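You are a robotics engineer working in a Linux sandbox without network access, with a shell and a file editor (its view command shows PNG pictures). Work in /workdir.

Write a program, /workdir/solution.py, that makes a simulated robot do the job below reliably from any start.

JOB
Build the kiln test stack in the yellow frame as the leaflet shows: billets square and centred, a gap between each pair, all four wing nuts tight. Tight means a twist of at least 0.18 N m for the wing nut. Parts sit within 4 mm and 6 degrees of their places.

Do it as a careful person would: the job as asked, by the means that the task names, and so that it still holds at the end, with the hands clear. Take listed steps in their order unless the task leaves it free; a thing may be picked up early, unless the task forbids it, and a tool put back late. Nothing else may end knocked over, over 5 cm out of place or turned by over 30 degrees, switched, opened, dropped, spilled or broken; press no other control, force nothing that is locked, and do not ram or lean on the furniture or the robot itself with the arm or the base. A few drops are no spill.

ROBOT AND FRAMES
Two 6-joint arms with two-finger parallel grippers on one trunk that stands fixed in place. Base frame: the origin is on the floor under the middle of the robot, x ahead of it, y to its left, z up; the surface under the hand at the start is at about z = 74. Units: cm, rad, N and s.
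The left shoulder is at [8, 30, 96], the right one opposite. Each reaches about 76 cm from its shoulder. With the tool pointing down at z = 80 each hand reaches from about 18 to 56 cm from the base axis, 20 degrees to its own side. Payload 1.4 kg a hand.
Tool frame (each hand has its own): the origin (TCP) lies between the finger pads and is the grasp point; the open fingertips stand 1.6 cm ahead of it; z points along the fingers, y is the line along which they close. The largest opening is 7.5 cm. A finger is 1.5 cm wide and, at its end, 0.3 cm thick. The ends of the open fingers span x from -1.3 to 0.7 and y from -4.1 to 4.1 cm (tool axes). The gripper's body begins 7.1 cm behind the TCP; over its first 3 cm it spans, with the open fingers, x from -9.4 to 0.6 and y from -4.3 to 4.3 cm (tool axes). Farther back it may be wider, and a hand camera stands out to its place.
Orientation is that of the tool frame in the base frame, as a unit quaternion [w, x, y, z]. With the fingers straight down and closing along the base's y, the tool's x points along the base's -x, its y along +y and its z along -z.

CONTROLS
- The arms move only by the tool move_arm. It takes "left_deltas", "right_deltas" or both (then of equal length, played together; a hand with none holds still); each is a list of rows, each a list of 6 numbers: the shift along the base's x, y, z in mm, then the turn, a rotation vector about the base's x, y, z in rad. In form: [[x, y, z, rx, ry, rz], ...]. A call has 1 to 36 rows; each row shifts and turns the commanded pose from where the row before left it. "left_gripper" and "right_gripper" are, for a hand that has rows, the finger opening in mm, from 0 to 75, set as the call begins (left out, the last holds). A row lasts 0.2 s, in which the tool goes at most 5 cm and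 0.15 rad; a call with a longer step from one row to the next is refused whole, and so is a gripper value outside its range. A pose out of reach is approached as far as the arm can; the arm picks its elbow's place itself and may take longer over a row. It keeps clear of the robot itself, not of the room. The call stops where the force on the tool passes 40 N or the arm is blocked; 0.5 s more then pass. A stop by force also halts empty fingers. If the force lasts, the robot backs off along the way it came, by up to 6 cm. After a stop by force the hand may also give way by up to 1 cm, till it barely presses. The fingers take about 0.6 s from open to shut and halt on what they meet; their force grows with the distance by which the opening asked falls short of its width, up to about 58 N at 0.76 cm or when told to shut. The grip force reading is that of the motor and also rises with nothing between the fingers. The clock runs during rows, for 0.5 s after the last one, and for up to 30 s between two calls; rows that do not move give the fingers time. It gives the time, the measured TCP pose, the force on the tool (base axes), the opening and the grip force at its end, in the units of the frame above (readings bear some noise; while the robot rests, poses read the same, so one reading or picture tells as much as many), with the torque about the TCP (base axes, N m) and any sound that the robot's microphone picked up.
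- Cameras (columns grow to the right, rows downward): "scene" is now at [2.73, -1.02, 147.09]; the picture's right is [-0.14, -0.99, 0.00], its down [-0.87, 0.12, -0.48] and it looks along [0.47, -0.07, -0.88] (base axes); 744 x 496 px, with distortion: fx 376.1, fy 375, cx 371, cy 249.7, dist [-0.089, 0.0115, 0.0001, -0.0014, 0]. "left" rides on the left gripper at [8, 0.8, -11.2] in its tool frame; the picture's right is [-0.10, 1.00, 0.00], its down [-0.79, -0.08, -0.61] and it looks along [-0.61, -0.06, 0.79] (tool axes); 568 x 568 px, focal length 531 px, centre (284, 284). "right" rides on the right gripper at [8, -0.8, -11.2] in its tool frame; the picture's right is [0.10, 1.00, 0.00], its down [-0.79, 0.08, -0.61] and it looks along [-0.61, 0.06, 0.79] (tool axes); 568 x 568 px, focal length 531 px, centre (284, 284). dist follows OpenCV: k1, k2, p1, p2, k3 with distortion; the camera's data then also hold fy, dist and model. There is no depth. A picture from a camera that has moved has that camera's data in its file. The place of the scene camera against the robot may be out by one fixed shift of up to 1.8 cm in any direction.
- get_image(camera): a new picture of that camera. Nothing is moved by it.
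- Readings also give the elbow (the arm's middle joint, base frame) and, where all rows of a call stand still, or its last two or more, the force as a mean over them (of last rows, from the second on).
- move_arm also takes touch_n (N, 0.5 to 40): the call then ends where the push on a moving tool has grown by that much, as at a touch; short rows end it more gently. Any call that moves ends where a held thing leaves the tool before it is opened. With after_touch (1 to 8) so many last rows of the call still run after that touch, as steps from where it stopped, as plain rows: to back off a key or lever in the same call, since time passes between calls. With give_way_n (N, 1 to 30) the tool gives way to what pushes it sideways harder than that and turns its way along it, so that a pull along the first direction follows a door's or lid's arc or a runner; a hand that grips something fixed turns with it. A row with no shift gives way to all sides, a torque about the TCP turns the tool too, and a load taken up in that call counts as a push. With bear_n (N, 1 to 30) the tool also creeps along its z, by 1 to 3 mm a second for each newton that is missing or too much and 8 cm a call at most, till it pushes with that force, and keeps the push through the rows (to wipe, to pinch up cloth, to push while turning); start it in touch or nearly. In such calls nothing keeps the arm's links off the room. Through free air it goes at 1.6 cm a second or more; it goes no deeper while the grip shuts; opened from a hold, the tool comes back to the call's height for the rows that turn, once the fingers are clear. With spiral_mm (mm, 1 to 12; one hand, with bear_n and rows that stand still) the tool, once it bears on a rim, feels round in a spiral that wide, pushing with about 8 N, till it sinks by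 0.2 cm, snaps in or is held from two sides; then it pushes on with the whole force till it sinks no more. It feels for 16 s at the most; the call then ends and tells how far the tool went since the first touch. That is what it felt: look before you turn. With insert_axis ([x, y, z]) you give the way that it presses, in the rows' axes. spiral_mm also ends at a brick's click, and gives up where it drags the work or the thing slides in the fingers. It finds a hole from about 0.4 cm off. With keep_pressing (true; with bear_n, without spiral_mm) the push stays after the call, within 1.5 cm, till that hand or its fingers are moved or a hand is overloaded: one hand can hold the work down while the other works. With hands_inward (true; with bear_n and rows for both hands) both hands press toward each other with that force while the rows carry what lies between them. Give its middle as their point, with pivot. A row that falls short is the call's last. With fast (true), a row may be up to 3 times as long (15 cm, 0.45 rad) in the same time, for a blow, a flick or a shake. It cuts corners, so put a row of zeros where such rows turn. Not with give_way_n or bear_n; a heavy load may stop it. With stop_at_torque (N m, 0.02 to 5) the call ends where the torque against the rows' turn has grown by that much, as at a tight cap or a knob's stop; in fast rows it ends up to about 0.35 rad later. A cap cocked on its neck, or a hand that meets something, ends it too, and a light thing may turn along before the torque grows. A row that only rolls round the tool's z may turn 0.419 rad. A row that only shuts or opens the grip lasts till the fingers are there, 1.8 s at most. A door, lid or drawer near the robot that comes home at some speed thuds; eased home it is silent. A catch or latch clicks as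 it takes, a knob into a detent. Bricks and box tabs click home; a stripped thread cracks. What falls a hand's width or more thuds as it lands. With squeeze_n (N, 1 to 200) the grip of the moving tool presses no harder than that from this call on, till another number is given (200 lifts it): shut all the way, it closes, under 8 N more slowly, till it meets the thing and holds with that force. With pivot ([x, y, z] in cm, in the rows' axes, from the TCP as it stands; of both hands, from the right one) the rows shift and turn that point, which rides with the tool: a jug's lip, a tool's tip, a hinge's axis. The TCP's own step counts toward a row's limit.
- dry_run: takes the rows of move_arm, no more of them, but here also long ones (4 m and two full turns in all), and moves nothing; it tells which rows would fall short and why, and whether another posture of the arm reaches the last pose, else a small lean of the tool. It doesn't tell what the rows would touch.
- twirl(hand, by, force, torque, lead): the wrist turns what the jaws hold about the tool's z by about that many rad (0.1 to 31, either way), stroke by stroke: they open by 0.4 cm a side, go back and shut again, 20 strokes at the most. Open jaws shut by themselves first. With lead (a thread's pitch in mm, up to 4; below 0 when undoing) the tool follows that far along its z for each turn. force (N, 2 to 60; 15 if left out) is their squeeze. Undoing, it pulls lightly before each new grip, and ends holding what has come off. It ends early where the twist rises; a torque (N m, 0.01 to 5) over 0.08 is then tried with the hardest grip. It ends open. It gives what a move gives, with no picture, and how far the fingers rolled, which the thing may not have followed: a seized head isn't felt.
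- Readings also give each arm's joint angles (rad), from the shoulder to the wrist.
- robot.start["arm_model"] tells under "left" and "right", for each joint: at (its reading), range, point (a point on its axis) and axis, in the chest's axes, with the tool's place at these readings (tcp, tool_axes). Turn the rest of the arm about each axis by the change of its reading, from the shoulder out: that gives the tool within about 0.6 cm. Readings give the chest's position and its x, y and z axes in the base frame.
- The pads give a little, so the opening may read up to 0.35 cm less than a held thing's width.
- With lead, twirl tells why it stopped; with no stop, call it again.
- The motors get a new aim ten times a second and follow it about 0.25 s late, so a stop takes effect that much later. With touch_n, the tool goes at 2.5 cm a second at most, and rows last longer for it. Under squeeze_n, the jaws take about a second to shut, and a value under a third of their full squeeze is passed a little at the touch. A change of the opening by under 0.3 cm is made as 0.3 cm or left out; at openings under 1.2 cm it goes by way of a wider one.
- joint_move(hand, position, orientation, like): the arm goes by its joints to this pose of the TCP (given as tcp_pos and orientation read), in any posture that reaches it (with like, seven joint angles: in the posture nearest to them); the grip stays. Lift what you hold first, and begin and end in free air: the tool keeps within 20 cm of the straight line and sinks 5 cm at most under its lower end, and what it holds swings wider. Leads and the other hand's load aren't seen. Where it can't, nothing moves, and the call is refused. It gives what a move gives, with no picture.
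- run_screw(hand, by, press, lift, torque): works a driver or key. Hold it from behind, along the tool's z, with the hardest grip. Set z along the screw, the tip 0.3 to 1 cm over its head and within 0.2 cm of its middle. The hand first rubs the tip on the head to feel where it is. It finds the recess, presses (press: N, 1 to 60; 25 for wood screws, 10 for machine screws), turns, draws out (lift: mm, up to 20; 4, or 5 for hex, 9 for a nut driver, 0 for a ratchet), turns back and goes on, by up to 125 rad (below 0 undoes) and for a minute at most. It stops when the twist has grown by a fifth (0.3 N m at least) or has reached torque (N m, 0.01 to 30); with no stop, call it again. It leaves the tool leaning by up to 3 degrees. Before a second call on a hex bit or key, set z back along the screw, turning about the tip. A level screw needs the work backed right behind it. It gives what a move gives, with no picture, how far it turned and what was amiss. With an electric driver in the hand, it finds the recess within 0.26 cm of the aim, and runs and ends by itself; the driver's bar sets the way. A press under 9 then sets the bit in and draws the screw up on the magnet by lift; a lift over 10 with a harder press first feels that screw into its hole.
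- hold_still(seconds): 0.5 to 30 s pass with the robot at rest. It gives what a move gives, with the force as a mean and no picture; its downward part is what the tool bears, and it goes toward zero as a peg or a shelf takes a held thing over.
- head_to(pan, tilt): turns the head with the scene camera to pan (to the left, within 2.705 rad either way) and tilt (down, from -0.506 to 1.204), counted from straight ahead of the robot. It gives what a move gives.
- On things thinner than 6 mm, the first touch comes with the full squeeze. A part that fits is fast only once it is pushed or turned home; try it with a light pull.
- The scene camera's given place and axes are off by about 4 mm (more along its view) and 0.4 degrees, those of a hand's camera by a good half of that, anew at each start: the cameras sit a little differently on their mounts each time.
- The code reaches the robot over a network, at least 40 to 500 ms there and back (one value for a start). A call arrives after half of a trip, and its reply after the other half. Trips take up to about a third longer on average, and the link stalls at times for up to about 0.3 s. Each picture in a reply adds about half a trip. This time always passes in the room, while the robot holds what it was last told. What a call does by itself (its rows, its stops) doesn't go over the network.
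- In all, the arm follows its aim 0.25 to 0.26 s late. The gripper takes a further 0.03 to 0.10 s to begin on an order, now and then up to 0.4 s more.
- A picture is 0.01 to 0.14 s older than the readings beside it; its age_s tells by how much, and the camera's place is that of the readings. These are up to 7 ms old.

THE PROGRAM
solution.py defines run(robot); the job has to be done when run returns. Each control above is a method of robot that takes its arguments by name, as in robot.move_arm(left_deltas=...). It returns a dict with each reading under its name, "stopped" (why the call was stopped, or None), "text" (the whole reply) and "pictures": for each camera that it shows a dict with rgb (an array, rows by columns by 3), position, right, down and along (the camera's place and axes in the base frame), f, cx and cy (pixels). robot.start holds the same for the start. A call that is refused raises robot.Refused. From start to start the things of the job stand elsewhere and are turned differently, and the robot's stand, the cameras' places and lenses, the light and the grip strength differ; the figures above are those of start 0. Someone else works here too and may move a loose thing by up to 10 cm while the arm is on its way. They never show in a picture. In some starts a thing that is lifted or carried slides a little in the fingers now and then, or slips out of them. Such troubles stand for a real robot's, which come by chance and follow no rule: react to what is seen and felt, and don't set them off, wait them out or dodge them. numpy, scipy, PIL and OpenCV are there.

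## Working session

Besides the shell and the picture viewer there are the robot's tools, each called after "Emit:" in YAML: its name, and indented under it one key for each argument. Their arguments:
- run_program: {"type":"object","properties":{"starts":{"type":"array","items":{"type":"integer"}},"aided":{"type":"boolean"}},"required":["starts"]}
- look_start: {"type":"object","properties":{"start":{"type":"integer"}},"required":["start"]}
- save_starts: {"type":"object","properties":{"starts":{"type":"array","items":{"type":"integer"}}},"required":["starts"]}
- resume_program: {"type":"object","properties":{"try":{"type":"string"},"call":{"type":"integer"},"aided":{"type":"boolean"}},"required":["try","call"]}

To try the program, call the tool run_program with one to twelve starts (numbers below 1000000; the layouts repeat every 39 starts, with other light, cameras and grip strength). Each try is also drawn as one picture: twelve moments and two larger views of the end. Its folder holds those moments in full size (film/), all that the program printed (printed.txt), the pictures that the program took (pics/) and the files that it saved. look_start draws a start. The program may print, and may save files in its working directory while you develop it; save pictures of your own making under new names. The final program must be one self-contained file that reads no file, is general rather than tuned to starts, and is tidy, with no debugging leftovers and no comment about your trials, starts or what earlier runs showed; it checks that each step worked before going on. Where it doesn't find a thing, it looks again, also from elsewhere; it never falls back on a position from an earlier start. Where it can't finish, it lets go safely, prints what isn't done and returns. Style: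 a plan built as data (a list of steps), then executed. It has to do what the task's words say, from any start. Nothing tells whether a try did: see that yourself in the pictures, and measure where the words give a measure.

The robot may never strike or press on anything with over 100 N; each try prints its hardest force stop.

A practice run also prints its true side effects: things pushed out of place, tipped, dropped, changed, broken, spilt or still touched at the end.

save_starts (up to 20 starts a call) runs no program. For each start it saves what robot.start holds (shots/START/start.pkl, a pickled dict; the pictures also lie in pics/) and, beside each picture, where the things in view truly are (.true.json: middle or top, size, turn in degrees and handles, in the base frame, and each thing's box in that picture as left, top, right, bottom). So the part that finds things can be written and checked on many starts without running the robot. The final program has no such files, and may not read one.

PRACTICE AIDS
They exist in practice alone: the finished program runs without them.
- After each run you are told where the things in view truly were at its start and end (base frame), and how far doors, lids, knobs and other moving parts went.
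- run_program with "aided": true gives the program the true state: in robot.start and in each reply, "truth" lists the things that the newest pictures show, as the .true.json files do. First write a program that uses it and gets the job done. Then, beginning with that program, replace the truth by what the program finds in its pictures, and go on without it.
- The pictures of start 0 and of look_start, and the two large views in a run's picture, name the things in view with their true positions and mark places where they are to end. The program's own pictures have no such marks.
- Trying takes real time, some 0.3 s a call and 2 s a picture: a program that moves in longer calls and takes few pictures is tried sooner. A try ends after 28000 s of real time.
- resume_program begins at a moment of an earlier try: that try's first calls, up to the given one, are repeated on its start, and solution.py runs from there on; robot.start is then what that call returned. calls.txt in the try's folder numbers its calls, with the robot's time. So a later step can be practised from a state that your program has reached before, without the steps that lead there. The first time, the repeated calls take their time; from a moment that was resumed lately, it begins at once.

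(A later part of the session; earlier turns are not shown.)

```bash
cd /workdir; cat src/i_nearer.py src/j_nuts.py src/z_plan.py; cat dev/runner.py dev/main_run.py dev/wrap.py dev/xn.py; cat solution.py
```

```text
# ---------------------------------------------------------------- parts that lie badly

def table_gap(room, part, poses):
    """The least gap of a part, lying at each of the poses, from other things and the table's edge."""
    local = np.array([(x, y, 0) for x in np.linspace(-1, 1, 13) for y in (-1, 0, 1)]) * part.shape.boxes[0, 1]
    points = local @ poses[..., :3, :3].swapaxes(-1, -2) + poses[..., None, :3, 3]
    points[..., 2] = TABLE + 0.5
    gap = clearance(points, np.zeros(len(local)), room.things(part), table=False)
    return np.where(room.table.on_table(points, 1.0).all(-1), gap, -1.0)


def best_of(costs, count):
    order = np.argsort(costs)[:count]
    return order[np.isfinite(costs[order])]


def plan_relay(room, part, goal, picks):
    """A move to a spot on the table from where the part can be taken to its goal, or None."""
    grips, grip_costs = grips_of(part)
    random = np.random.default_rng(len(room.tried))
    x, y, _ = part.T[:3, 3]
    spots = np.array([flat(*values) for values in random.uniform(
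        (28, y - 32, TABLE + HEIGHT[part.kind] / 2, -1.3), (56, y + 32, TABLE + HEIGHT[part.kind] / 2, 1.3), (1500, 4))])
    spots = spots[table_gap(room, part, spots) > 1.2]
    spots = spots[np.argsort(np.linalg.norm(spots[:, :2, 3] - (x, y), axis=1) + random.uniform(0, 25, len(spots)))[:120]]
    if not len(spots):
        return None
    opening = width_of(part) + 1.7
    onward = np.full(len(spots), np.inf)
    for arm in room.arms:
        costs = place_options(room, arm, part, goal, grips)[0] + grip_costs
        for i in best_of(np.where(np.abs(grips[:, 0, 3]) < 5, costs, np.inf), 2):
            onward = np.minimum(onward, costs[i] + access(room, arm, part, spots @ grips[i], HOVER, [opening], 0.12)[0])
    spots, onward = spots[np.isfinite(onward)], onward[np.isfinite(onward)]
    moves = []
    for arm, (costs, openings, ways) in picks.items():
        for i in best_of(costs + grip_costs, 4 if len(spots) else 0):
            flip = HALF_TURN if ways[i] else pose()
            total = onward + access(room, arm, part, spots @ grips[i], HOVER, [opening])[0]
            total += costs[i] + grip_costs[i] + 0.03 * np.linalg.norm(spots[:, :2, 3] - (x, y), axis=1)
            moves.append(Move(total.min(), arm, part, flip @ grips[i], openings[i], spots[total.argmin()] @ flip))
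    return cheapest(moves)


def trailing(T, hole, paths, wheelbase):
    """Poses of a strip that is pulled by a hole along each path, its far end trailing."""
    toward = np.tile(np.sign(hole) * T[:3, 0], (len(paths), 1))
    poses = np.tile(T, (*paths.shape[:2], 1, 1))
    for i in range(1, paths.shape[1]):
        toward = unit(paths[:, i] - paths[:, i - 1] + wheelbase * toward)
        poses[:, i, :3, 0] = np.sign(hole) * toward
        poses[:, i, :3, 1] = np.cross(Z, poses[:, i, :3, 0])
        poses[:, i, :2, 3] = (paths[:, i] - abs(hole) * toward)[:, :2]
    return poses


def stretch(arm, poses, grip):
    """How far out the wrist has to be to take a strip at these poses."""
    wrists = [poses[..., :2, :] @ (way @ grip @ (-4.4, 0, -22, 1)) for way in (pose(), HALF_TURN)]
    return np.linalg.norm(np.array(wrists) - arm.points[0, :2], axis=-1).min(0)


def poking(point, R):
    """The tool pose that has the lowest corner of the shut fingers at a point."""
    corners = np.array([(x, y, TIP[2]) for x in (-0.47, 0.63) for y in (-0.27, 0.27)]) @ R.T
    lowest = corners[corners[:, 2] < corners[:, 2].min() + 0.05].mean(0)
    return pose(point - lowest, R)


class Drag:
    """How one arm pulls a strip over the table with its fingertips in a hole."""

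    def __init__(self, cost, arm, part, hole, R, path):
        self.cost, self.arm, self.part, self.hole, self.R, self.path = cost, arm, part, hole, R, path

    def start(self):
        return carry(self.part.T, (self.hole, 0, HEIGHT[self.part.kind] / 2))


def plan_drag(room, part):
    random = np.random.default_rng(len(room.tried))
    grips, grip_costs = grips_of(part)
    usual = grips[np.argmin(grip_costs)]
    drags = []
    for arm, hole in itertools.product(room.arms, (-ROD_X, ROD_X)):
        start = carry(part.T, (hole, 0, HEIGHT[part.kind] / 2))
        bearing = np.arctan2(*(start - arm.points[0])[1::-1])
        leans = np.array(list(itertools.product((0, -0.3, 0.3, -0.6, 0.6), range(len(POKES)))))
        Rs = np.array([turn(Z * (bearing + swing)) @ turn(-Y * POKES[int(i)][0]) @ DOWN @ turn(Z * POKES[int(i)][1]) for swing, i in leans])
        costs = access(room, arm, part, [poking(start - 0.5 * Z, R) for R in Rs], 3.5, [0.0], 0.1)[0]
        costs += 0.4 * np.abs(leans[:, 0]) + 0.25 * leans[:, 1]
        if not np.isfinite(costs).any():
            continue
        angles = bearing + np.pi + random.uniform(-1.7, 1.7, (400, 1)) * (1, 0.6) + random.normal(0, 0.4, (400, 2)) * (0, 1)
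        legs = np.dstack([np.cos(angles), np.sin(angles), 0 * angles]) * random.uniform(1.5, 16, (400, 2, 1))
        paths = start + np.cumsum(np.repeat(np.concatenate([0 * legs[:, :1], legs / 8], 1), (1, 8, 8), 1), 1)
        outcomes = np.array([trailing(part.T, hole, paths, wheelbase) for wheelbase in (12.5, 25)])
        gaps = table_gap(room, part, outcomes)
        travel = np.linalg.norm(paths - start, axis=2)
        short = np.maximum(np.minimum(1.2, gaps[..., :1] - 0.3 + 0.1 * travel) - gaps, 0).max((0, 2))
        scores = 0.3 * np.maximum(stretch(arm, outcomes[:, :, -1], usual).mean(0), 43) + 5 * short + 0.03 * np.abs(legs).sum((1, 2))
        scores[(short > 0.6) | (travel[:, -1] < 4)] = np.inf
        for i, j in itertools.product(best_of(costs, 4), best_of(scores, 14)):
            drags.append(Drag(costs[i] + scores[j], arm, part, hole, Rs[i], paths[j] - start))
    for drag in sorted(drags, key=lambda drag: drag.cost)[:150]:
        Q, reached = drag.arm.solve([poking(drag.start() + shift - 0.3 * Z, drag.R) for shift in drag.path[::2]])
        if reached.all() and arm_clearance(drag.arm, Q, room.things(part), 0.0).min() > 0.3:
            return drag
    return None


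POKES = ((0.6, 0), (0.78, 0), (0.9, 0.8), (0.9, -0.8), (1.08, 0.95), (1.08, -0.95))      # pitch, roll


def pull_over(room, drag):
    arm, part = drag.arm, drag.part
    room.go(arm, arm.solve(poking(drag.start() + 3 * Z, drag.R))[0], 0.0)
    check(room.find_again(arm, part), "the %s isn't where it was" % part.kind)
    start = drag.start()
    arm.line(poking(start + 0.6 * Z, drag.R))
    arm.settle(poking(start + 0.6 * Z, drag.R), 0.12, depth=0.3, tries=4)
    arm.line(poking(start - 0.7 * Z, drag.R), 0.6, touching=True)
    note("poked", twist_between(poking(start, drag.R), arm.tool()), arm.force)
    shifts = np.vstack([np.linspace(a, b, int(norm(b - a) / 0.7) + 2)[1:] for a, b in zip(drag.path, drag.path[1:])])
    arm.slack = np.clip(arm.slack, -2 * FRICTION, 2 * FRICTION)
    arm.follow(arm.solve([poking(start + shift - 0.7 * Z, drag.R) for shift in shifts], arm.q)[0], touching=True)
    note("dragged", twist_between(poking(start + drag.path[-1], drag.R), arm.tool()), arm.force, drag.path[[8, 16], :2])
    arm.line(raised(arm.tool(), 4))
    for wheelbase in (12.5, 18, 1000):
        note("expected", wheelbase, (lambda T: (T[:2, 3], np.degrees(yaw_of(T))))(trailing(part.T, drag.hole, (start + drag.path)[None], wheelbase)[0, -1]))
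    room.survey()


def bring_nearer(room, picks, goal):
    """Lays one of the parts where it can be taken from, or else pulls one nearer."""
    room.tried.append(goal)
    move = cheapest([plan_relay(room, part, goal, options) for part, options in picks.items()
                     if any(np.isfinite(costs).any() for costs, _, _ in options.values())])
    if move:
        note("relay", move.arm.side, move.cost, move.part.T[:2, 3], move.grip[:3, 3], np.arccos(-move.grip[2, 2]), move.goal[:2, 3], np.degrees(yaw_of(move.goal)))
        pick(room, move)
        lay_down(room, move.arm, move.goal, 0.3)
        return
    drag = cheapest([plan_drag(room, part) for part in picks])
    check(drag, "no part of that kind is within reach")
    note("drag", drag.arm.side, drag.cost, drag.start(), np.arccos(-drag.R[2, 2]), drag.path[[8, 16], :2])
    pull_over(room, drag)


# ---------------------------------------------------------------- taking up the wing nuts

WING_END = np.array([0, 0, 1.57])       # midway between the flat ends of the wings
PINCH = np.array([0.0, 0, 1.0])         # where the pads hold those ends, tool frame
NUT_SPAN = 4.0
ON_SIDE = pose((0, 1.1, HUB[0]), turn(X * np.pi / 2))


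def is_upright(nut):
    return nut.T[2, 2] > 0.9


def spot_nut(view, place, others, radius=2.5):
    """The nut that best explains the edges near a place on the table, and how well it does."""
    line = np.arange(-radius, radius + 0.01, 0.1)
    shifts = np.stack(np.meshgrid(line, line), -1).reshape(-1, 2)
    guesses = []
    for rest, period in ((pose(), np.pi), (ON_SIDE, 2 * np.pi)):
        found = []
        for yaw in np.arange(0, period, np.pi / 16):
            nut = Thing("nut", flat(*place[:2], TABLE, yaw) @ rest)
            edges = Edges(view, nut, others, 6)
            if len(edges.points) > 15:
                scores = edges.agreement(2, np.einsum("nij,gj->gni", edges.motion[..., :2], shifts, optimize=True)).mean(1)
                nut.T = shifted(nut.T, (*shifts[scores.argmax()], 0))
                found.append((scores.max(), nut))
        guesses += sorted(found, key=lambda guess: -guess[0])[:3]
    best = 0.0, None
    for _, nut in guesses:
        freedom = spread((0.25, 0.25, 0.3), (0, 0, 0.12)) + rocking(nut)
        Fit([view], [nut], {nut: freedom}, others, spacing=3).search(2).refine()
        edges = Edges(view, nut, others, 3)
        score = edges.agreement(1).sum() / max(len(edges.points), 120)
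        best = max(best, (score, nut), key=lambda guess: guess[0])
    return best


def rocking(nut):
    """Covariance of a resting nut's lean: on its side it can roll till a wing touches."""
    axis = np.r_[0, 0, 0, nut.T[:3, 2]] * (not is_upright(nut))
    return np.outer(axis, axis) * 0.08 ** 2


def nut_grip(pitch):
    """The tool pose, in a nut's frame, that holds it by the ends of its wings."""
    R = turn(Z * np.pi / 2) @ turn(-Y * pitch) @ DOWN
    return pose(WING_END - R @ PINCH, R)


def measure_nut(room, arm, nut):
    """Finds how a nut lies that shows to the hand's camera. Tells whether it is there."""
    view = room.look(arm)
    others = room.things(nut)
    score, seen = spot_nut(view, nut.T[:3, 3] + nut.T[:3, 2], others)
    note("nut", score, *((seen.T[:3, 3], np.degrees(yaw_of(seen.T)), is_upright(seen)) if seen else ()), view=view, things=[seen])
    if score < 0.33:
        return False
    eye, rest = view.T[:3, 3], TABLE + (0 if is_upright(seen) else HUB[0])
    seen.T[:3, 3] = eye + (seen.T[:3, 3] - eye) * (rest - eye[2]) / (seen.T[2, 3] - eye[2])
    nut.T, nut.shape = seen.T, seen.shape
    arm.fit(view, [nut], {nut: spread((0.2, 0.2, 0.02), (0, 0, 0.03)) + rocking(nut)}, others, 0.4)
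    note("nut", nut.T[:3, 3], np.degrees(yaw_of(nut.T)), view=view, things=[nut])
    return True


def see_on_rod(room, arm, nut):
    """Measures how far down its rod a nut is, and how its wings stand."""
    view = room.look(arm)
    others = room.things(nut)
    x, y, _ = nut.T[:3, 3]
    heights = np.arange(-0.3, 1.7, 0.08)
    best = -1, None
    for yaw in np.arange(0, np.pi, np.pi / 24):
        nut.T = flat(x, y, TABLE + ROD_TOP - 1.0, yaw)
        edges = Edges(view, nut, others, 5)
        scores = edges.agreement(1, edges.motion[..., 2] * (heights - 0.5)[:, None, None]).sum(1) / max(len(edges.points), 60)
        best = max(best, (scores.max(), raised(nut.T, heights[scores.argmax()] - 0.5)), key=lambda guess: guess[0])
    nut.T = best[1]
    fit = Fit([view], [nut], {nut: spread((0.06, 0.06, 0.1), (0.01, 0.01, 0.08))}, others, spacing=3).search().refine()
    note("on rod", best[0], fit.support(), nut.T[:3, 3] - (x, y, TABLE + ROD_TOP - 1.5), np.degrees(yaw_of(nut.T)), view=view, things=[nut])
    nut.T = flat(x, y, nut.T[2, 3], yaw_of(nut.T))
    return fit.support()[0] > 0.6


def wrenching(nut, facing, pitch):
    """The tool pose that has the fingers on both sides of a nut on its rod."""
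    R = turn(Z * facing) @ turn(-Y * pitch) @ DOWN
    corner = nut.T[:3, 3] + 0.3 * Z - (0.63 - 0.8 * pitch) * heading(facing)
    return pose(corner - R @ (0.63, 0, TIP[2]), R)


class Stance:
    """How one arm turns a nut: its pitch, the facing at which strokes end, and how long they are."""

    def __init__(self, cost, arm, pitch, end, stroke):
        self.cost, self.arm, self.pitch, self.end, self.stroke = cost, arm, pitch, end, stroke


def plan_stance(room, nut):
    stances = []
    step = np.pi / 24
    others = room.things(nut, room.frame)
    for arm, pitch in itertools.product(room.arms, (0, 0.15, 0.3, 0.45, 0.6, 0.75, 0.9)):
        facings = bearing_of(arm, nut.T) + step * np.arange(-15, 16)
        Q, reached = arm.solve([[raised(wrenching(nut, facing, pitch), up) for up in (-0.7, 3)] for facing in facings])
        usable = reached.all(1) & (Q[..., 2] > STRAIGHT_ELBOW + 0.1).all(1)
        if usable.any():
            usable[usable] = arm_clearance(arm, Q[usable, 0], others, 5.4) > -0.2
        costs = np.where(usable, tightness(arm, Q).max(1), np.inf)
        for stroke, extra in ((np.pi, 0.0), (np.pi / 2, 3.0)):
            count = round(stroke / step) + 3
            for first in range(len(facings) - count + 1):
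                cost = costs[first:first + count].max() + 0.02 * abs(first + count // 2 - 15)
                stances.append(Stance(cost + extra + 4 * pitch, arm, pitch, facings[first + 1], stroke))
    return cheapest(stances)


def swing(arm, nut, pitch, start, end, wait, speed=0.14, **options):
    """Turns the hand about a nut from one facing to another, after some still rows for the fingers."""
    facings = np.linspace(start, end, int(abs(end - start) / speed) + 2)
    path, reached = arm.solve([wrenching(nut, facing, pitch) for facing in facings])
    check(reached.all(), "the stroke is out of reach")
    return arm.follow(path[1:], touching=True, wait=wait, **options)


def facing_of(T):
    return np.arctan2(-T[0, 1], T[1, 1])


# ---------------------------------------------------------------- the plan

BILLET_X = 3.7


def make_plan():
    """The leaflet's steps: what to put where, in the frame's own axes."""
    plan, level = [], RAIL[2]
    for kind in ("red", "sticker", "green", "sticker", "blue", "bar"):
        z = level + HEIGHT[kind] / 2
        for side in (1, -1):
            if kind in ("sticker", "bar"):
                plan.append((stack_part, kind, flat(0, side * ROD_Y, z)))
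            else:
                plan.append((stack_part, kind, flat(side * BILLET_X, 0, z, np.pi / 2)))
        level += HEIGHT[kind]
    return plan
"""dev only: runs the plan with notes and checkpoints"""
import pickle,os,sys,time,traceback
import numpy as np, cv2
import kiln as K
from wrap import Logged
from dbg import draw
def fmt(v):
    if isinstance(v,(float,np.floating)): return '%.2f'%v
    if isinstance(v,np.ndarray):
        if v.shape==(6,): return '['+' '.join('%.2f'%x for x in v[:3])+' | '+' '.join('%.1f'%np.degrees(x) for x in v[3:])+']'
        return '['+' '.join('%.2f'%x for x in v.ravel())+']'
    if isinstance(v,(list,tuple)): return '('+' '.join(fmt(x) for x in v)+')'
    return str(v)
class P(pickle.Pickler):
    def persistent_id(s,o):
        if isinstance(o,Logged): return 'robot'
        if isinstance(o,K.Shape):
            for k,v in K.SHAPES.items():
                if v is o: return 'shape:'+k
            if o is K.NUT_ANY_WAY: return 'NUT_ANY_WAY'
def restore(path,robot):
    class U(pickle.Unpickler):
        def persistent_load(s,i): return robot if i=='robot' else K.SHAPES[i[6:]] if i.startswith('shape:') else getattr(K,i)
    return U(open(path,'rb')).load()
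def setup(robot):
    robot=Logged(robot); f=open('notes.txt','w'); os.makedirs('ov',exist_ok=True); cnt=[0]
    def note(*v,view=None,things=(),**k):
        s='%d '%robot.n+' '.join(fmt(x) for x in v)
        if view is not None:
            cnt[0]+=1; cv2.imwrite('ov/%03d.jpg'%cnt[0],draw(view,[t for t in things if t],text=f'{cnt[0]} #{robot.n} {v[0]}')); s+=f' <{cnt[0]}>'
        print(s,file=f,flush=True)
    K.note=note
    return robot
def checkpoint(room,name):
    P(open(f'ck_{name}.pkl','wb')).dump(room); K.note('CHECKPOINT',name,'call',room.robot.n,'t',max(a.reply.get('time',0) for a in room.arms))
def resume(robot,run,name):
    import glob
    return restore(glob.glob(f'/workdir/runs/{run}*')[0]+f'/ck_{name}.pkl',robot)
_resume=resume
def resume(robot,run,name):
    room=_resume(robot,run,name)
    if room.leaflet and not hasattr(room.leaflet.shape,'hulls'): room.leaflet.shape=K.Shape(boxes=room.leaflet.shape.boxes)
    return room
import sys; sys.path.insert(0,'/workdir/dev')
import kiln as K, runner as R, traceback
def run(robot):
    robot=R.setup(robot)
    room=K.Room(robot)
    try:
        room.survey()
        for arm in room.arms: room.calibrate(arm)
        R.checkpoint(room,'cal')
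        for i,(f,kind,T) in enumerate(K.make_plan()):
            f(room,kind,room.frame.T@T)
            R.checkpoint(room,i)
    except Exception:
        print(traceback.format_exc()[-600:])
"""dev only: logs the calls of a run"""
import pickle,os,re,sys,json,glob,copy,time
import numpy as np, cv2
def strip(r):
    r=dict(r)
    if r.get('pictures'): r['pictures']={c:{k:v for k,v in p.items() if k!='rgb'} for c,p in r['pictures'].items()}
    return r
class Logged:
    def __init__(s,robot):
        s.robot=robot; s.start=robot.start; s.Refused=robot.Refused; s.n=0
        s.number=int(re.search(r'start(\d+)',os.getcwd()).group(1))
        s.f=open('log.pkl','wb'); pickle.dump(robot.start,s.f); s.f.flush()
    def __getattr__(s,name):
        if name.startswith('__'): raise AttributeError(name)
        def call(**k):
            t=time.time(); r=getattr(s.robot,name)(**k); s.n+=1
            pickle.dump((s.n,name,k,strip(r),time.time()-t),s.f); s.f.flush()
            return r
        return call
def load(run,pics=True):
    if not os.path.isdir(run): run=sorted(glob.glob(f'/workdir/runs/{run}*'))[0]
    f=open(run+'/log.pkl','rb'); start=pickle.load(f); L=[]
    while True:
        try: L.append(pickle.load(f))
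        except EOFError: break
    files={}
    for c in('scene','left','right'): files[c]=sorted(glob.glob(run+f'/pics/*_{c}.png'),key=lambda x:int(os.path.basename(x).split('_')[0]))
    for c in files:
        ps=[r['pictures'][c] for n,name,k,r,t in L if c in (r.get('pictures') or {})]
        for p,x in zip(ps[::-1],files[c][::-1]): p['file']=x
    return start,L
def with_rgb(p):
    return {**p,'rgb':cv2.imread(p['file'])[...,::-1].copy()}
class End(Exception): pass
class Replay(Logged):
    """feeds a run's replies back, from a call on"""
    def __init__(s,run,n=0):
        s.start,s.L=load(run); s.n=n; s.Refused=KeyError
    def __getattr__(s,name):
        if name.startswith('__'): raise AttributeError(name)
        def call(**k):
            if s.n>=len(s.L): raise End(f'end of log at {name}')
            n,nm,kk,r,t=s.L[s.n]
            if nm!=name: raise End(f'diverged at {n}: {name} for {nm}')
            s.n+=1; r=dict(r)
            if r.get('pictures'): r['pictures']={c:with_rgb(p) for c,p in r['pictures'].items()}
            return r
        return call
import kiln as K, runner as R, traceback
from kiln import *
class X_:
    def __init__(s,robot,run,name,side=1):
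        s.robot=R.setup(robot); s.room=R.resume(s.robot,run,name); s.arm=s.room.arms[side]; s.nut=s.arm.held; s.N=s.room.N; s.side=s.arm.side
    def st(s,tag):
        a=s.arm; txt=[l for l in a.reply['text'].split('\n') if not l.startswith(('left','right_','chest','head','time','right joints'))]
        K.note(tag,twist_between(s.N,s.nut.T),a.force,np.array(a.reply[s.side+'_ft_torque']),'lead',(a.jacobian(a.q)@a.slack)[:3],a.opening,*txt)
    def raw(s,rows,**k):
        s.arm.read(s.robot.move_arm(**{s.side+'_deltas':rows},**k))
    def dip(s,d): s.arm.follow([dipped(s.arm,s.arm.q,d*x) for x in eased(abs(d),.3)],touching=True)
    def see(s): s.room.see_held(s.arm); s.st('seen')
import sys; sys.path.insert(0,'/workdir/dev')
from xn import *
def run(robot):
    x=X_(robot,'021','spun'); room=x.room; note=K.note
    nut=x.nut=[p for p in room.parts if p.kind=='nut' and p.placed][0]
    try:
        s=plan_stance(room,nut); arm=s.arm; arm.read(robot.start); arm.slack=np.zeros(6)
        s.stroke=np.pi/2; s.end+=.8; s.pitch=.3
        see_on_rod(room,arm,nut)
        f=s.end+s.stroke-(s.end+s.stroke-yaw_of(nut.T)+.2)%(np.pi/2)+.2
        arm.line(raised(wrenching(nut,f,s.pitch),2.)); arm.line(wrenching(nut,f,s.pitch))
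        total=0; stop=False; M=0
        def log(tag):
            txt=[l for l in arm.reply['text'].split('\n') if not l.startswith(('left','right_','chest','head','time','right joints'))]
            note(tag,np.degrees(total),twist_between(wrenching(nut,f,s.pitch),arm.tool()),'Mz %.3f'%arm.reply['right_ft_torque'][2],'J6 %.3f'%(10*arm.slack[5]),arm.force,arm.opening,arm.reply['time'],*txt)
            return any('crack' in t for t in txt)
        for stroke in range(8):
            first=True
            while f>s.end+.01:
                d=min(f-s.end,2 if total<4.5 else .2 if M<.1 else .08)
                ok=swing(arm,nut,s.pitch,f,f-d,1*first,opening=0,squeeze_n=200); first=False
                f-=d; total+=d; stop=log('turn'); M=arm.reply['right_ft_torque'][2]
                if M>.1 and not hasattr(room,'ck'): room.ck=1; room.s=s; room.f=f; R.checkpoint(room,'seated')
                check(ok and arm.opening>1,'lost')
                if M>2.5 or stop: stop=True; break
            if stop: break
            check(swing(arm,nut,s.pitch,f,f+s.stroke,1,opening=5.4),'back'); f+=s.stroke
        arm.set_fingers(5.4); arm.line(raised(arm.tool(),2.6)); see_on_rod(room,arm,nut)
    except Exception:
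        print(traceback.format_exc()[-600:])
```

```bash
cd /workdir; ls runs; ls runs/018_start39 | head -20; cat runs/018_start39/solution.py 2>/dev/null; cat runs/018_start39/notes.txt | cut -c1-220; cat dev/n5.py dev/p7.py
```

```text
002_start1
004_start0
005_start0
006_start0
007_start0
008_start0
008_start4
009_start39
010_start39
011_start39
012_start39
013_start39
014_start39
015_start39
016_start39
017_start39
018_start39
019_start39
020_start39
021_start39
022_start39
023_start39
024_start39
025_start39
calls.txt
ck_over.pkl
film
film.png
log.pkl
notes.txt
ov
pics
printed.txt
solution.py
import sys; sys.path.insert(0,'/workdir/dev')
import kiln as K, runner as R, traceback
from kiln import *
def run(robot):
    robot=R.setup(robot); note=K.note
    room=R.resume(robot,'016','11')
    try:
        arm=room.arms[1]
        nut=min(room.loose('nut'),key=lambda n:norm(n.T[:2,3]-(39,-52)))
        bearing=np.arctan2(*(nut.T[:3,3]-arm.points[0])[1::-1])
        room.go(arm,arm.solve(pose(nut.T[:3,3]+Z*6.5,turn(Z*bearing)@DOWN))[0],5.5)
        measure_nut(room,arm,nut)
        opts=[way@nut_grip(0.0) for way in (pose(),HALF_TURN)]
        c,_=access(room,arm,nut,[nut.T@g for g in opts],4.5,[5.2]); note(c)
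        g=opts[c.argmin()]
        room.go(arm,arm.solve(raised(nut.T@g,3.5))[0],5.2)
        y0=yaw_of(nut.T)
        measure_nut(room,arm,nut)
        if abs(wrapped(yaw_of(nut.T)-y0))>1.5: nut.T=nut.T@HALF_TURN
        tool=nut.T@g
        arm.line(raised(tool,1.5)); arm.settle(raised(tool,1.5),0.15,depth=.3,tries=3)
        arm.line(tool); arm.settle(tool,0.12,tries=3)
        arm.set_fingers(0,30); note('closed',arm.opening,arm.force,arm.reply['right_finger_force'])
        arm.hold(nut); arm.line(raised(arm.tool(),4))
        room.see_held(arm)
        rod=carry(room.frame.T,(-ROD_X,-ROD_Y,ROD_TOP))
        bearing=np.arctan2(*(rod-arm.points[0])[1::-1])
        N=flat(*rod,bearing+0.9)@inverse(pose(R=arm.grip[:3,:3].T@DOWN.T)) if 0 else None
        yaw=bearing+0.9-(np.arctan2(-arm.tool()[0,1],arm.tool()[1,1])-yaw_of(nut.T))
        N=flat(*rod,yaw)
        room.go(arm,arm.solve(raised(tool_for(arm,N),3))[0])
        room.see_held(arm)
        arm.line(raised(tool_for(arm,N),1)); room.see_held(arm)
        arm.settle(raised(tool_for(arm,N),0.4),0.06,carry(arm.grip,[(0,0,0)]),depth=.3); room.see_held(arm)
        note('off',twist_between(N,nut.T),arm.q)
        room.N=N
        R.checkpoint(room,'over')
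    except Exception:
        print(traceback.format_exc()[-600:])
2 nut 0.58 [39.27 -53.26 74.03] -8.32 True <1>
2 fit right (nut) 0.95 137 0.01 [-0.00 -0.00 -0.00 | 0.0 0.0 0.0]
2 nut [39.28 -53.27 74.00] -8.31 <2>
2 [1.30 0.00]
4 nut 0.62 [39.27 -53.36 74.04] -8.45 True <3>
4 fit right (nut) 0.91 129 0.01 [-0.00 -0.00 -0.00 | 0.0 0.0 0.0]
4 nut [39.26 -53.38 74.00] -8.57 <4>
5 settle 0 0.02
7 settle 1 0.09
8 closed 3.91 [-0.80 0.10 0.60] 27.20
10 held nut (0.94 120) [0.13 -0.02 0.03 | -0.3 -1.2 -0.1] <5>
13 fit right (frame) 0.88 158 0.20 [-0.00 0.00 -0.01 | -0.0 0.0 0.0]
13 held nut (0.93 118) [0.00 -0.01 -0.01 | -0.0 0.0 0.0] <6>
15 fit right (frame) 0.86 145 0.72 [-0.02 -0.02 -0.01 | -0.0 0.0 0.0]
15 held nut (0.94 118) [0.00 0.00 0.01 | -0.1 -0.2 0.1] <7>
17 settle 2 0.05
18 fit right (frame) 0.91 161 1.52 [-0.03 -0.01 -0.01 | -0.0 0.1 0.0]
18 held nut (0.90 114) [0.00 0.00 -0.01 | 0.0 -0.1 0.1] <8>
18 off [-0.00 -0.05 0.38 | 0.2 0.3 0.4] [0.65 0.11 1.89 | 63.2 92.4 -42.5]
18 CHECKPOINT over call 18 t 646.90
from p7 import *
def stacked(s):
    r=room_of(s); r.parts=[]
    for f,kind,T in make_plan()[:12]:
        p=Thing(kind,r.frame.T@T); p.placed=True; r.parts.append(p)
    return r
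def windows(r,arm,rod,pitch,roll=0):
    bearing=np.arctan2(*(rod-arm.points[0])[1::-1]); sw=np.radians(np.arange(-125,126,5))
    T=[]
    for a in sw:
        R=turn(Z*(bearing+a))@turn(-Y*pitch)@turn(X*roll)@DOWN
        T.append([pose(rod+Z*h-R@TIP,R) for h in(.7,1.5)])
    Q,ok=arm.solve(T); ok=ok.all(1)&(Q[...,2]>STRAIGHT_ELBOW+.08).all(1)
    if ok.any(): ok[ok]=arm_clearance(arm,Q[ok],[t for t in r.things() if t.kind!='frame'],5.4).min(1)>0.05
    best=(0,0,0); i=0
    for k,g in itertools.groupby(ok):
        n=len(list(g))
        if k and (n-1)*5>best[0]: best=((n-1)*5,round(np.degrees(sw[i])),round(np.degrees(sw[i+n-1])))
        i+=n
    return best
if __name__=='__main__':
  seen=set()
  for s in range(39):
    r=stacked(s); key=tuple(r.frame.T[:2,3])
    if key in seen: continue
    seen.add(key); o=''
    for sx,sy in((-1,1),(-1,-1),(1,1),(1,-1)):
        rod=carry(r.frame.T,(sx*ROD_X,sy*ROD_Y,14.8)); o+=' |'
        for arm in r.arms:
            w=[(windows(r,arm,rod,p)[0],-p) for p in(0,.15,.3,.45,.6,.75,.9)]
            b=max(w); o+=' %s%2.0f:%3d@%.2f'%(arm.side[0],norm((rod-arm.points[0])[:2]),b[0],-b[1])
    print('%2d %3d %3d'%(s,*key),o,flush=True)
from dbg import *
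FR=pickle.load(open('FR.pkl','rb'))
def room_of(s):
    S,tr=shot(s); r=Room(Fake(S)); r.frame=Thing('frame',flat(round((FR[s][0]-3)/5)*5+3,round(FR[s][1]/5)*5,74)); x,y=r.frame.T[:2,3]
    r.leaflet=obstacle('leaflet',(x+28,y-25,74),(x+40,y+22,103))
    r.parts=truth_things(tr)+[Thing('nut',flat(*t['centre'][:2],74),NUT_ANY_WAY) for t in tr if t['name']=='wing nut']
    r.table=TablePlan.__new__(TablePlan); r.table.low=np.array([max(x-21,19),y-64]); r.table.high=np.array([x+50,y+64])
    for a in r.arms: a.q=PARKED.copy()
    return r
deg=lambda R:np.degrees(np.arccos(-R[2,2]))
if __name__=='__main__':
  for s in eval(sys.argv[1]):
    r=room_of(s); o=''; t0=time.time()
    for f,kind,T in make_plan()[:12]:
        goal=r.frame.T@T; o+=' '+kind[0]
        for it in range(5):
            parts=r.loose(kind); picks={p:all_picks(r,p) for p in parts}; p=None
            if not parts: o+='?'; break
            m=cheapest([plan_move(r,p,goal,picks[p]) for p in parts])
            if m: p=m.part; o+=m.arm.side[0].upper()+('%.0f'%m.cost if m.cost>2.5 else ''); break
            r.tried.append(0)
            m=cheapest([plan_relay(r,p,goal,picks[p]) for p in parts if any(np.isfinite(c).any() for c,_,_ in picks[p].values())])
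            if m: m.part.T=m.goal; o+='[y%.0f]'%abs(m.grip[0,3]); continue
            d=cheapest([plan_drag(r,p) for p in parts])
            if d: o+='[d%.0f]'%deg(d.R); d.part.T=trailing(d.part.T,d.hole,(d.start()+d.path)[None],15)[0,-1]; continue
            o+='[FAIL]'; p=parts[0]; break
        else: o+='[LOOP]'; p=parts[0]
        if p: p.T=goal; p.placed=True
    print(s,r.frame.T[:2,3].astype(int),'%.0fs'%(time.time()-t0),o,flush=True)
```

```bash
cd /workdir; for r in 019 020 021; do echo == $r; cat runs/${r}_start39/solution.py 2>/dev/null | tail -n +3; cat runs/${r}_start39/notes.txt | cut -c1-260 | head -30; done
```

```text
== 019
from kiln import *
def run(robot):
    robot=R.setup(robot); note=K.note
    room=R.resume(robot,'018','over')
    try:
        arm=room.arms[1]; nut=arm.held; N=room.N
        def st(tag): note(tag,twist_between(N,nut.T),arm.force,np.array(arm.reply['right_ft_torque']),'lead',arm.jacobian(arm.q)@arm.slack,arm.opening,arm.reply['stopped'],arm.reply['text'].split('\n')[-1][:80] if 'sound' in arm.reply['text'].lower() else '')
        q0=arm.q.copy()
        for d in (.3,.3,.3,.3):
            arm.follow([dipped(arm,arm.q,d*s) for s in eased(d,.3)],touching=True); st('down')
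        room.see_held(arm); st('seen')
        for a in range(5):
            T0=arm.tool(); c=nut.T[:3,3]
            path=[pose(c,turn(-Z*.5*s))@pose(-c)@T0 for s in (.25,.5,.75,1)]
            Q,ok=arm.solve(path,arm.q)
            if not ok.all(): note('unreach'); break
            arm.send(Q+arm.slack); st('turn')
        room.see_held(arm); st('seen')
        R.checkpoint(room,'turned')
        for d in (-.5,-.5,-.5):
            arm.follow([dipped(arm,arm.q,d*s) for s in eased(abs(d),.3)],touching=True); st('up')
        room.see_held(arm); st('seen')
        print(arm.reply['text'])
    except Exception:
        print(traceback.format_exc()[-600:])
1 down [-0.02 -0.03 0.06 | 0.0 0.7 0.5] [0.40 -0.20 0.70] [0.01 -0.01 0.03] lead [-0.05 -0.13 -0.34 | -0.9 0.6 0.2] 3.91 None 
2 down [-0.08 -0.07 -0.18 | -0.3 1.1 0.5] [-0.90 -0.40 0.00] [0.00 -0.01 -0.01] lead [-0.03 -0.13 -0.32 | -0.9 0.5 0.2] 3.91 None 
3 down [-0.10 -0.08 -0.27 | -0.4 1.3 0.5] [-0.50 -0.10 2.90] [0.05 0.00 0.01] lead [-0.04 -0.14 -0.47 | -1.0 0.7 0.2] 3.91 None 
4 down [-0.10 -0.08 -0.28 | -0.5 1.3 0.5] [-0.50 -1.50 3.10] [0.07 0.02 0.01] lead [-0.06 -0.15 -0.57 | -1.2 0.9 0.2] 3.91 None 
5 fit right (frame) 0.86 149 0.19 [-0.01 0.01 -0.01 | -0.0 0.0 0.0]
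5 held nut (0.93 116) [0.00 -0.00 -0.00 | 0.1 -0.2 0.1] <1>
5 seen [-0.07 -0.06 -0.28 | -0.5 1.5 0.7] [-0.50 -1.50 3.10] [0.07 0.02 0.01] lead [-0.06 -0.15 -0.57 | -1.2 0.9 0.2] 3.91 None 
6 turn [-0.24 -0.02 -0.28 | -1.0 1.3 -26.7] [-0.50 0.00 1.60] [0.01 -0.05 -0.01] lead [-0.07 -0.15 -0.58 | -1.1 1.0 0.2] 3.91 None 
7 turn [-0.25 0.09 -0.28 | 0.1 1.6 -55.6] [-0.90 0.00 2.50] [0.04 -0.07 0.01] lead [-0.09 -0.15 -0.59 | -1.0 1.1 0.2] 3.91 None 
8 turn [-0.06 0.22 -0.28 | 0.0 1.6 -83.9] [1.10 0.70 5.00] [-0.02 -0.04 0.04] lead [-0.11 -0.15 -0.61 | -1.0 1.2 0.2] 3.91 None 
9 turn [0.04 0.22 -0.25 | 0.9 1.2 -112.9] [1.00 0.70 4.80] [-0.05 0.04 0.02] lead [-0.12 -0.14 -0.62 | -0.9 1.2 0.2] 3.91 None 
10 turn [0.11 0.24 -0.25 | 1.3 1.1 -141.7] [0.00 0.10 1.40] [-0.04 -0.02 0.01] lead [-0.13 -0.13 -0.63 | -0.9 1.2 0.2] 3.91 None 
11 fit right (frame) 0.89 108 0.00 [-0.00 0.00 0.00 | 0.0 0.0 0.0]
11 held nut (0.97 122) [-0.00 0.00 0.00 | 0.1 0.2 0.0] <2>
11 seen [0.11 0.24 -0.24 | 1.1 1.2 -141.7] [0.00 0.10 1.40] [-0.04 -0.02 0.01] lead [-0.13 -0.13 -0.63 | -0.9 1.2 0.2] 3.91 None 
11 CHECKPOINT turned call 11 t 659.20
12 up [-0.09 0.05 0.17 | 2.4 0.8 -141.9] [-0.30 -0.20 -0.10] [0.00 -0.01 0.00] lead [0.29 0.10 0.29 | 0.2 -0.6 0.4] 3.91 None 
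13 up [0.06 0.10 1.05 | 5.3 0.7 -141.8] [0.20 1.30 -0.70] [0.00 0.00 0.01] lead [0.29 0.12 0.19 | 0.1 -0.2 0.4] 3.91 None 
14 up [0.17 0.14 1.99 | 8.0 0.7 -141.8] [0.60 1.00 -0.10] [0.01 0.00 0.01] lead [0.31 0.10 0.21 | 0.1 -0.4 0.4] 3.91 None 
15 fit right (frame) 0.90 108 0.88 [-0.02 -0.01 0.00 | -0.0 0.1 -0.0]
15 held nut (0.95 120) [-0.00 0.00 0.01 | 0.1 0.0 0.0] <3>
15 seen [0.13 0.13 1.99 | 7.9 0.8 -141.8] [0.60 1.00 -0.10] [0.01 0.00 0.01] lead [0.31 0.10 0.21 | 0.1 -0.4 0.4] 3.91 None 
== 020
def run(robot):
    x=X_(robot,'018','over'); arm=x.arm
    try:
        x.dip(.6); x.st('down')
        x.raw([[0]*6]*5,bear_n=10,spiral_mm=3); x.st('spiral'); x.see()
        for i in range(3):
            x.raw([[0,0,0,0,0,-.1]]*7,bear_n=10); x.st('turn')
        x.see()
        R.checkpoint(x.room,'turned')
        for i in range(4):
            x.raw([[0,0,2,0,0,0]]*2); x.st('up')
        x.see()
    except Exception:
        print(traceback.format_exc()[-600:])
1 down [-0.06 -0.09 -0.22 | -0.4 1.1 0.6] [0.40 0.50 0.30] [0.03 0.02 0.01] lead [-0.06 -0.12 -0.36] 3.91
2 spiral [-0.05 -0.02 -1.02 | -2.7 0.9 0.3] [0.20 0.80 1.10] [-0.03 -0.03 -0.02] lead [-0.06 -0.12 -0.35] 3.89 the right tool went since the first touch: [0.0, 0.19, -0.77] stopped in row 5 (right hand): it sank and bears again, or is held from two sides; the 
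3 fit right (frame) 0.73 174 1.09 [-0.00 0.03 -0.01 | 0.0 0.0 0.0]
3 held nut (0.93 114) [-0.01 -0.03 0.04 | -1.2 0.2 0.1] <1>
3 seen [-0.01 0.07 -0.97 | -1.5 0.4 0.4] [0.20 0.80 1.10] [-0.03 -0.03 -0.02] lead [-0.06 -0.12 -0.35] 3.89 the right tool went since the first touch: [0.0, 0.19, -0.77] stopped in row 5 (right hand): it sank and bears again, or is held from two sides; the com
4 turn [0.05 0.13 -1.12 | -1.9 -0.2 -38.5] [-1.00 -0.60 8.30] [0.11 0.06 0.02] lead [-0.08 -0.12 -0.36] 3.91
5 turn [0.02 0.18 -1.15 | -2.9 0.8 -78.5] [1.00 -1.50 10.00] [0.17 -0.01 0.04] lead [-0.10 -0.12 -0.38] 3.91
6 turn [-0.04 0.16 -1.21 | -3.9 2.3 -118.5] [-0.50 -3.50 8.90] [0.17 -0.10 0.06] lead [-0.12 -0.11 -0.39] 3.91
7 fit right (frame) 0.80 132 10.15 [0.02 -0.09 0.01 | -0.2 -0.0 -0.0]
7 held nut (0.94 113) [0.06 -0.04 0.11 | -0.8 -1.7 -0.2] <2>
7 seen [0.06 0.01 -1.08 | -1.8 1.8 -118.8] [-0.50 -3.50 8.90] [0.17 -0.10 0.06] lead [-0.12 -0.11 -0.39] 3.91
7 CHECKPOINT turned call 7 t 672.60
8 up [0.05 0.01 -1.05 | -1.8 1.8 -118.9] [-0.50 -2.80 7.90] [0.04 -0.04 0.04] lead [-0.12 -0.11 -0.39] 3.91
9 up [0.03 -0.02 -1.03 | -1.9 1.7 -119.0] [0.50 -3.20 4.30] [0.00 -0.02 0.04] lead [-0.12 -0.11 -0.39] 3.91
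10 up [-0.02 -0.03 -1.00 | -2.1 1.8 -119.1] [-0.70 -1.10 1.10] [0.02 -0.04 0.05] lead [-0.12 -0.11 -0.39] 3.91
11 up [-0.07 -0.04 -0.97 | -2.3 1.8 -119.3] [-2.20 -2.60 -2.50] [0.26 -0.25 -0.02] lead [-0.12 -0.11 -0.39] 3.91
12 fit right (frame) 0.84 133 9.44 [0.09 -0.03 0.01 | -0.1 -0.2 -0.0]
12 held nut (0.94 112) [0.01 -0.02 0.00 | -0.9 -0.4 0.1] <3>
12 seen [0.06 0.02 -0.97 | -1.4 0.9 -119.2] [-2.20 -2.60 -2.50] [0.26 -0.25 -0.02] lead [-0.12 -0.11 -0.39] 3.91
== 021
def run(robot):
    x=X_(robot,'018','over'); arm=x.arm; room=x.room; nut=x.nut; note=K.note
    try:
        x.dip(.6); x.st('down')
        x.raw([[0]*6]*2,bear_n=8,spiral_mm=3); x.st('spiral'); arm.slack=np.zeros(6)
        arm.held=None; arm.set_fingers(5.2); arm.line(raised(arm.tool(),3.0))
        nut.T=flat(*x.N[:3,3]); nut.placed=True
        see_on_rod(room,arm,nut)
        centre=x.N[:3,3]-Z*.1
        bearing=np.arctan2(*(centre-arm.points[0])[1::-1])
        Rt=turn(Z*bearing)@turn(-Y*.4)@DOWN
        for rnd in range(4):
            a=yaw_of(nut.T)+np.pi/2
            T0=beside(centre,Rt,[a],1.2)[0]
            arm.set_fingers(0)
            arm.line(raised(T0,2)); arm.line(T0)
            for k in range(2):
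                ang=a-np.arange(1,17)*2*np.pi/16
                Q,ok=arm.solve(beside(centre,Rt,ang,1.2),arm.q)
                done=arm.follow(Q,touch_n=9)
                tip=carry(arm.tool(),TIP)-centre
                note('spin',done,ok.all(),tip,np.degrees(np.arctan2(tip[1],tip[0])-a),arm.force,arm.reply['stopped'],arm.reply['time'])
                if not done: break
            arm.line(raised(arm.tool(),3.0))
            see_on_rod(room,arm,nut)
            if not done: break
        R.checkpoint(room,'spun')
    except Exception:
        print(traceback.format_exc()[-600:])
1 down [-0.06 -0.09 -0.22 | -0.4 1.1 0.6] [0.40 0.50 0.30] [0.03 0.02 0.01] lead [-0.06 -0.12 -0.36] 3.91
2 spiral [-0.05 -0.03 -1.02 | -2.7 0.9 0.3] [0.20 0.90 1.20] [0.00 0.02 -0.04] lead [-0.06 -0.12 -0.35] 3.89 the right tool went since the first touch: [-0.01, 0.19, -0.77] stopped in row 2 (right hand): it sank and bears again, or is held from two sides; the 
5 fit right (frame) 0.82 177 1.27 [0.03 0.02 -0.01 | 0.0 -0.0 -0.0]
5 on rod 0.46 (0.93 237) [-0.01 0.02 0.69] 168.66 <1>
9 spin False True [-1.40 -0.06 0.18] -436.31 [-0.50 0.30 -0.40] stopped in row 10 (right hand): the force on the tool changed by as much as was asked; the commanded pose now lies on the row's line, as far along as the tool got 682.20
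11 fit right (frame) 0.89 246 0.31 [0.00 -0.01 -0.02 | 0.0 0.0 -0.0]
11 on rod 0.48 (0.90 236) [-0.00 0.03 0.69] 125.33 <2>
11 CHECKPOINT spun call 11 t 684.20
```

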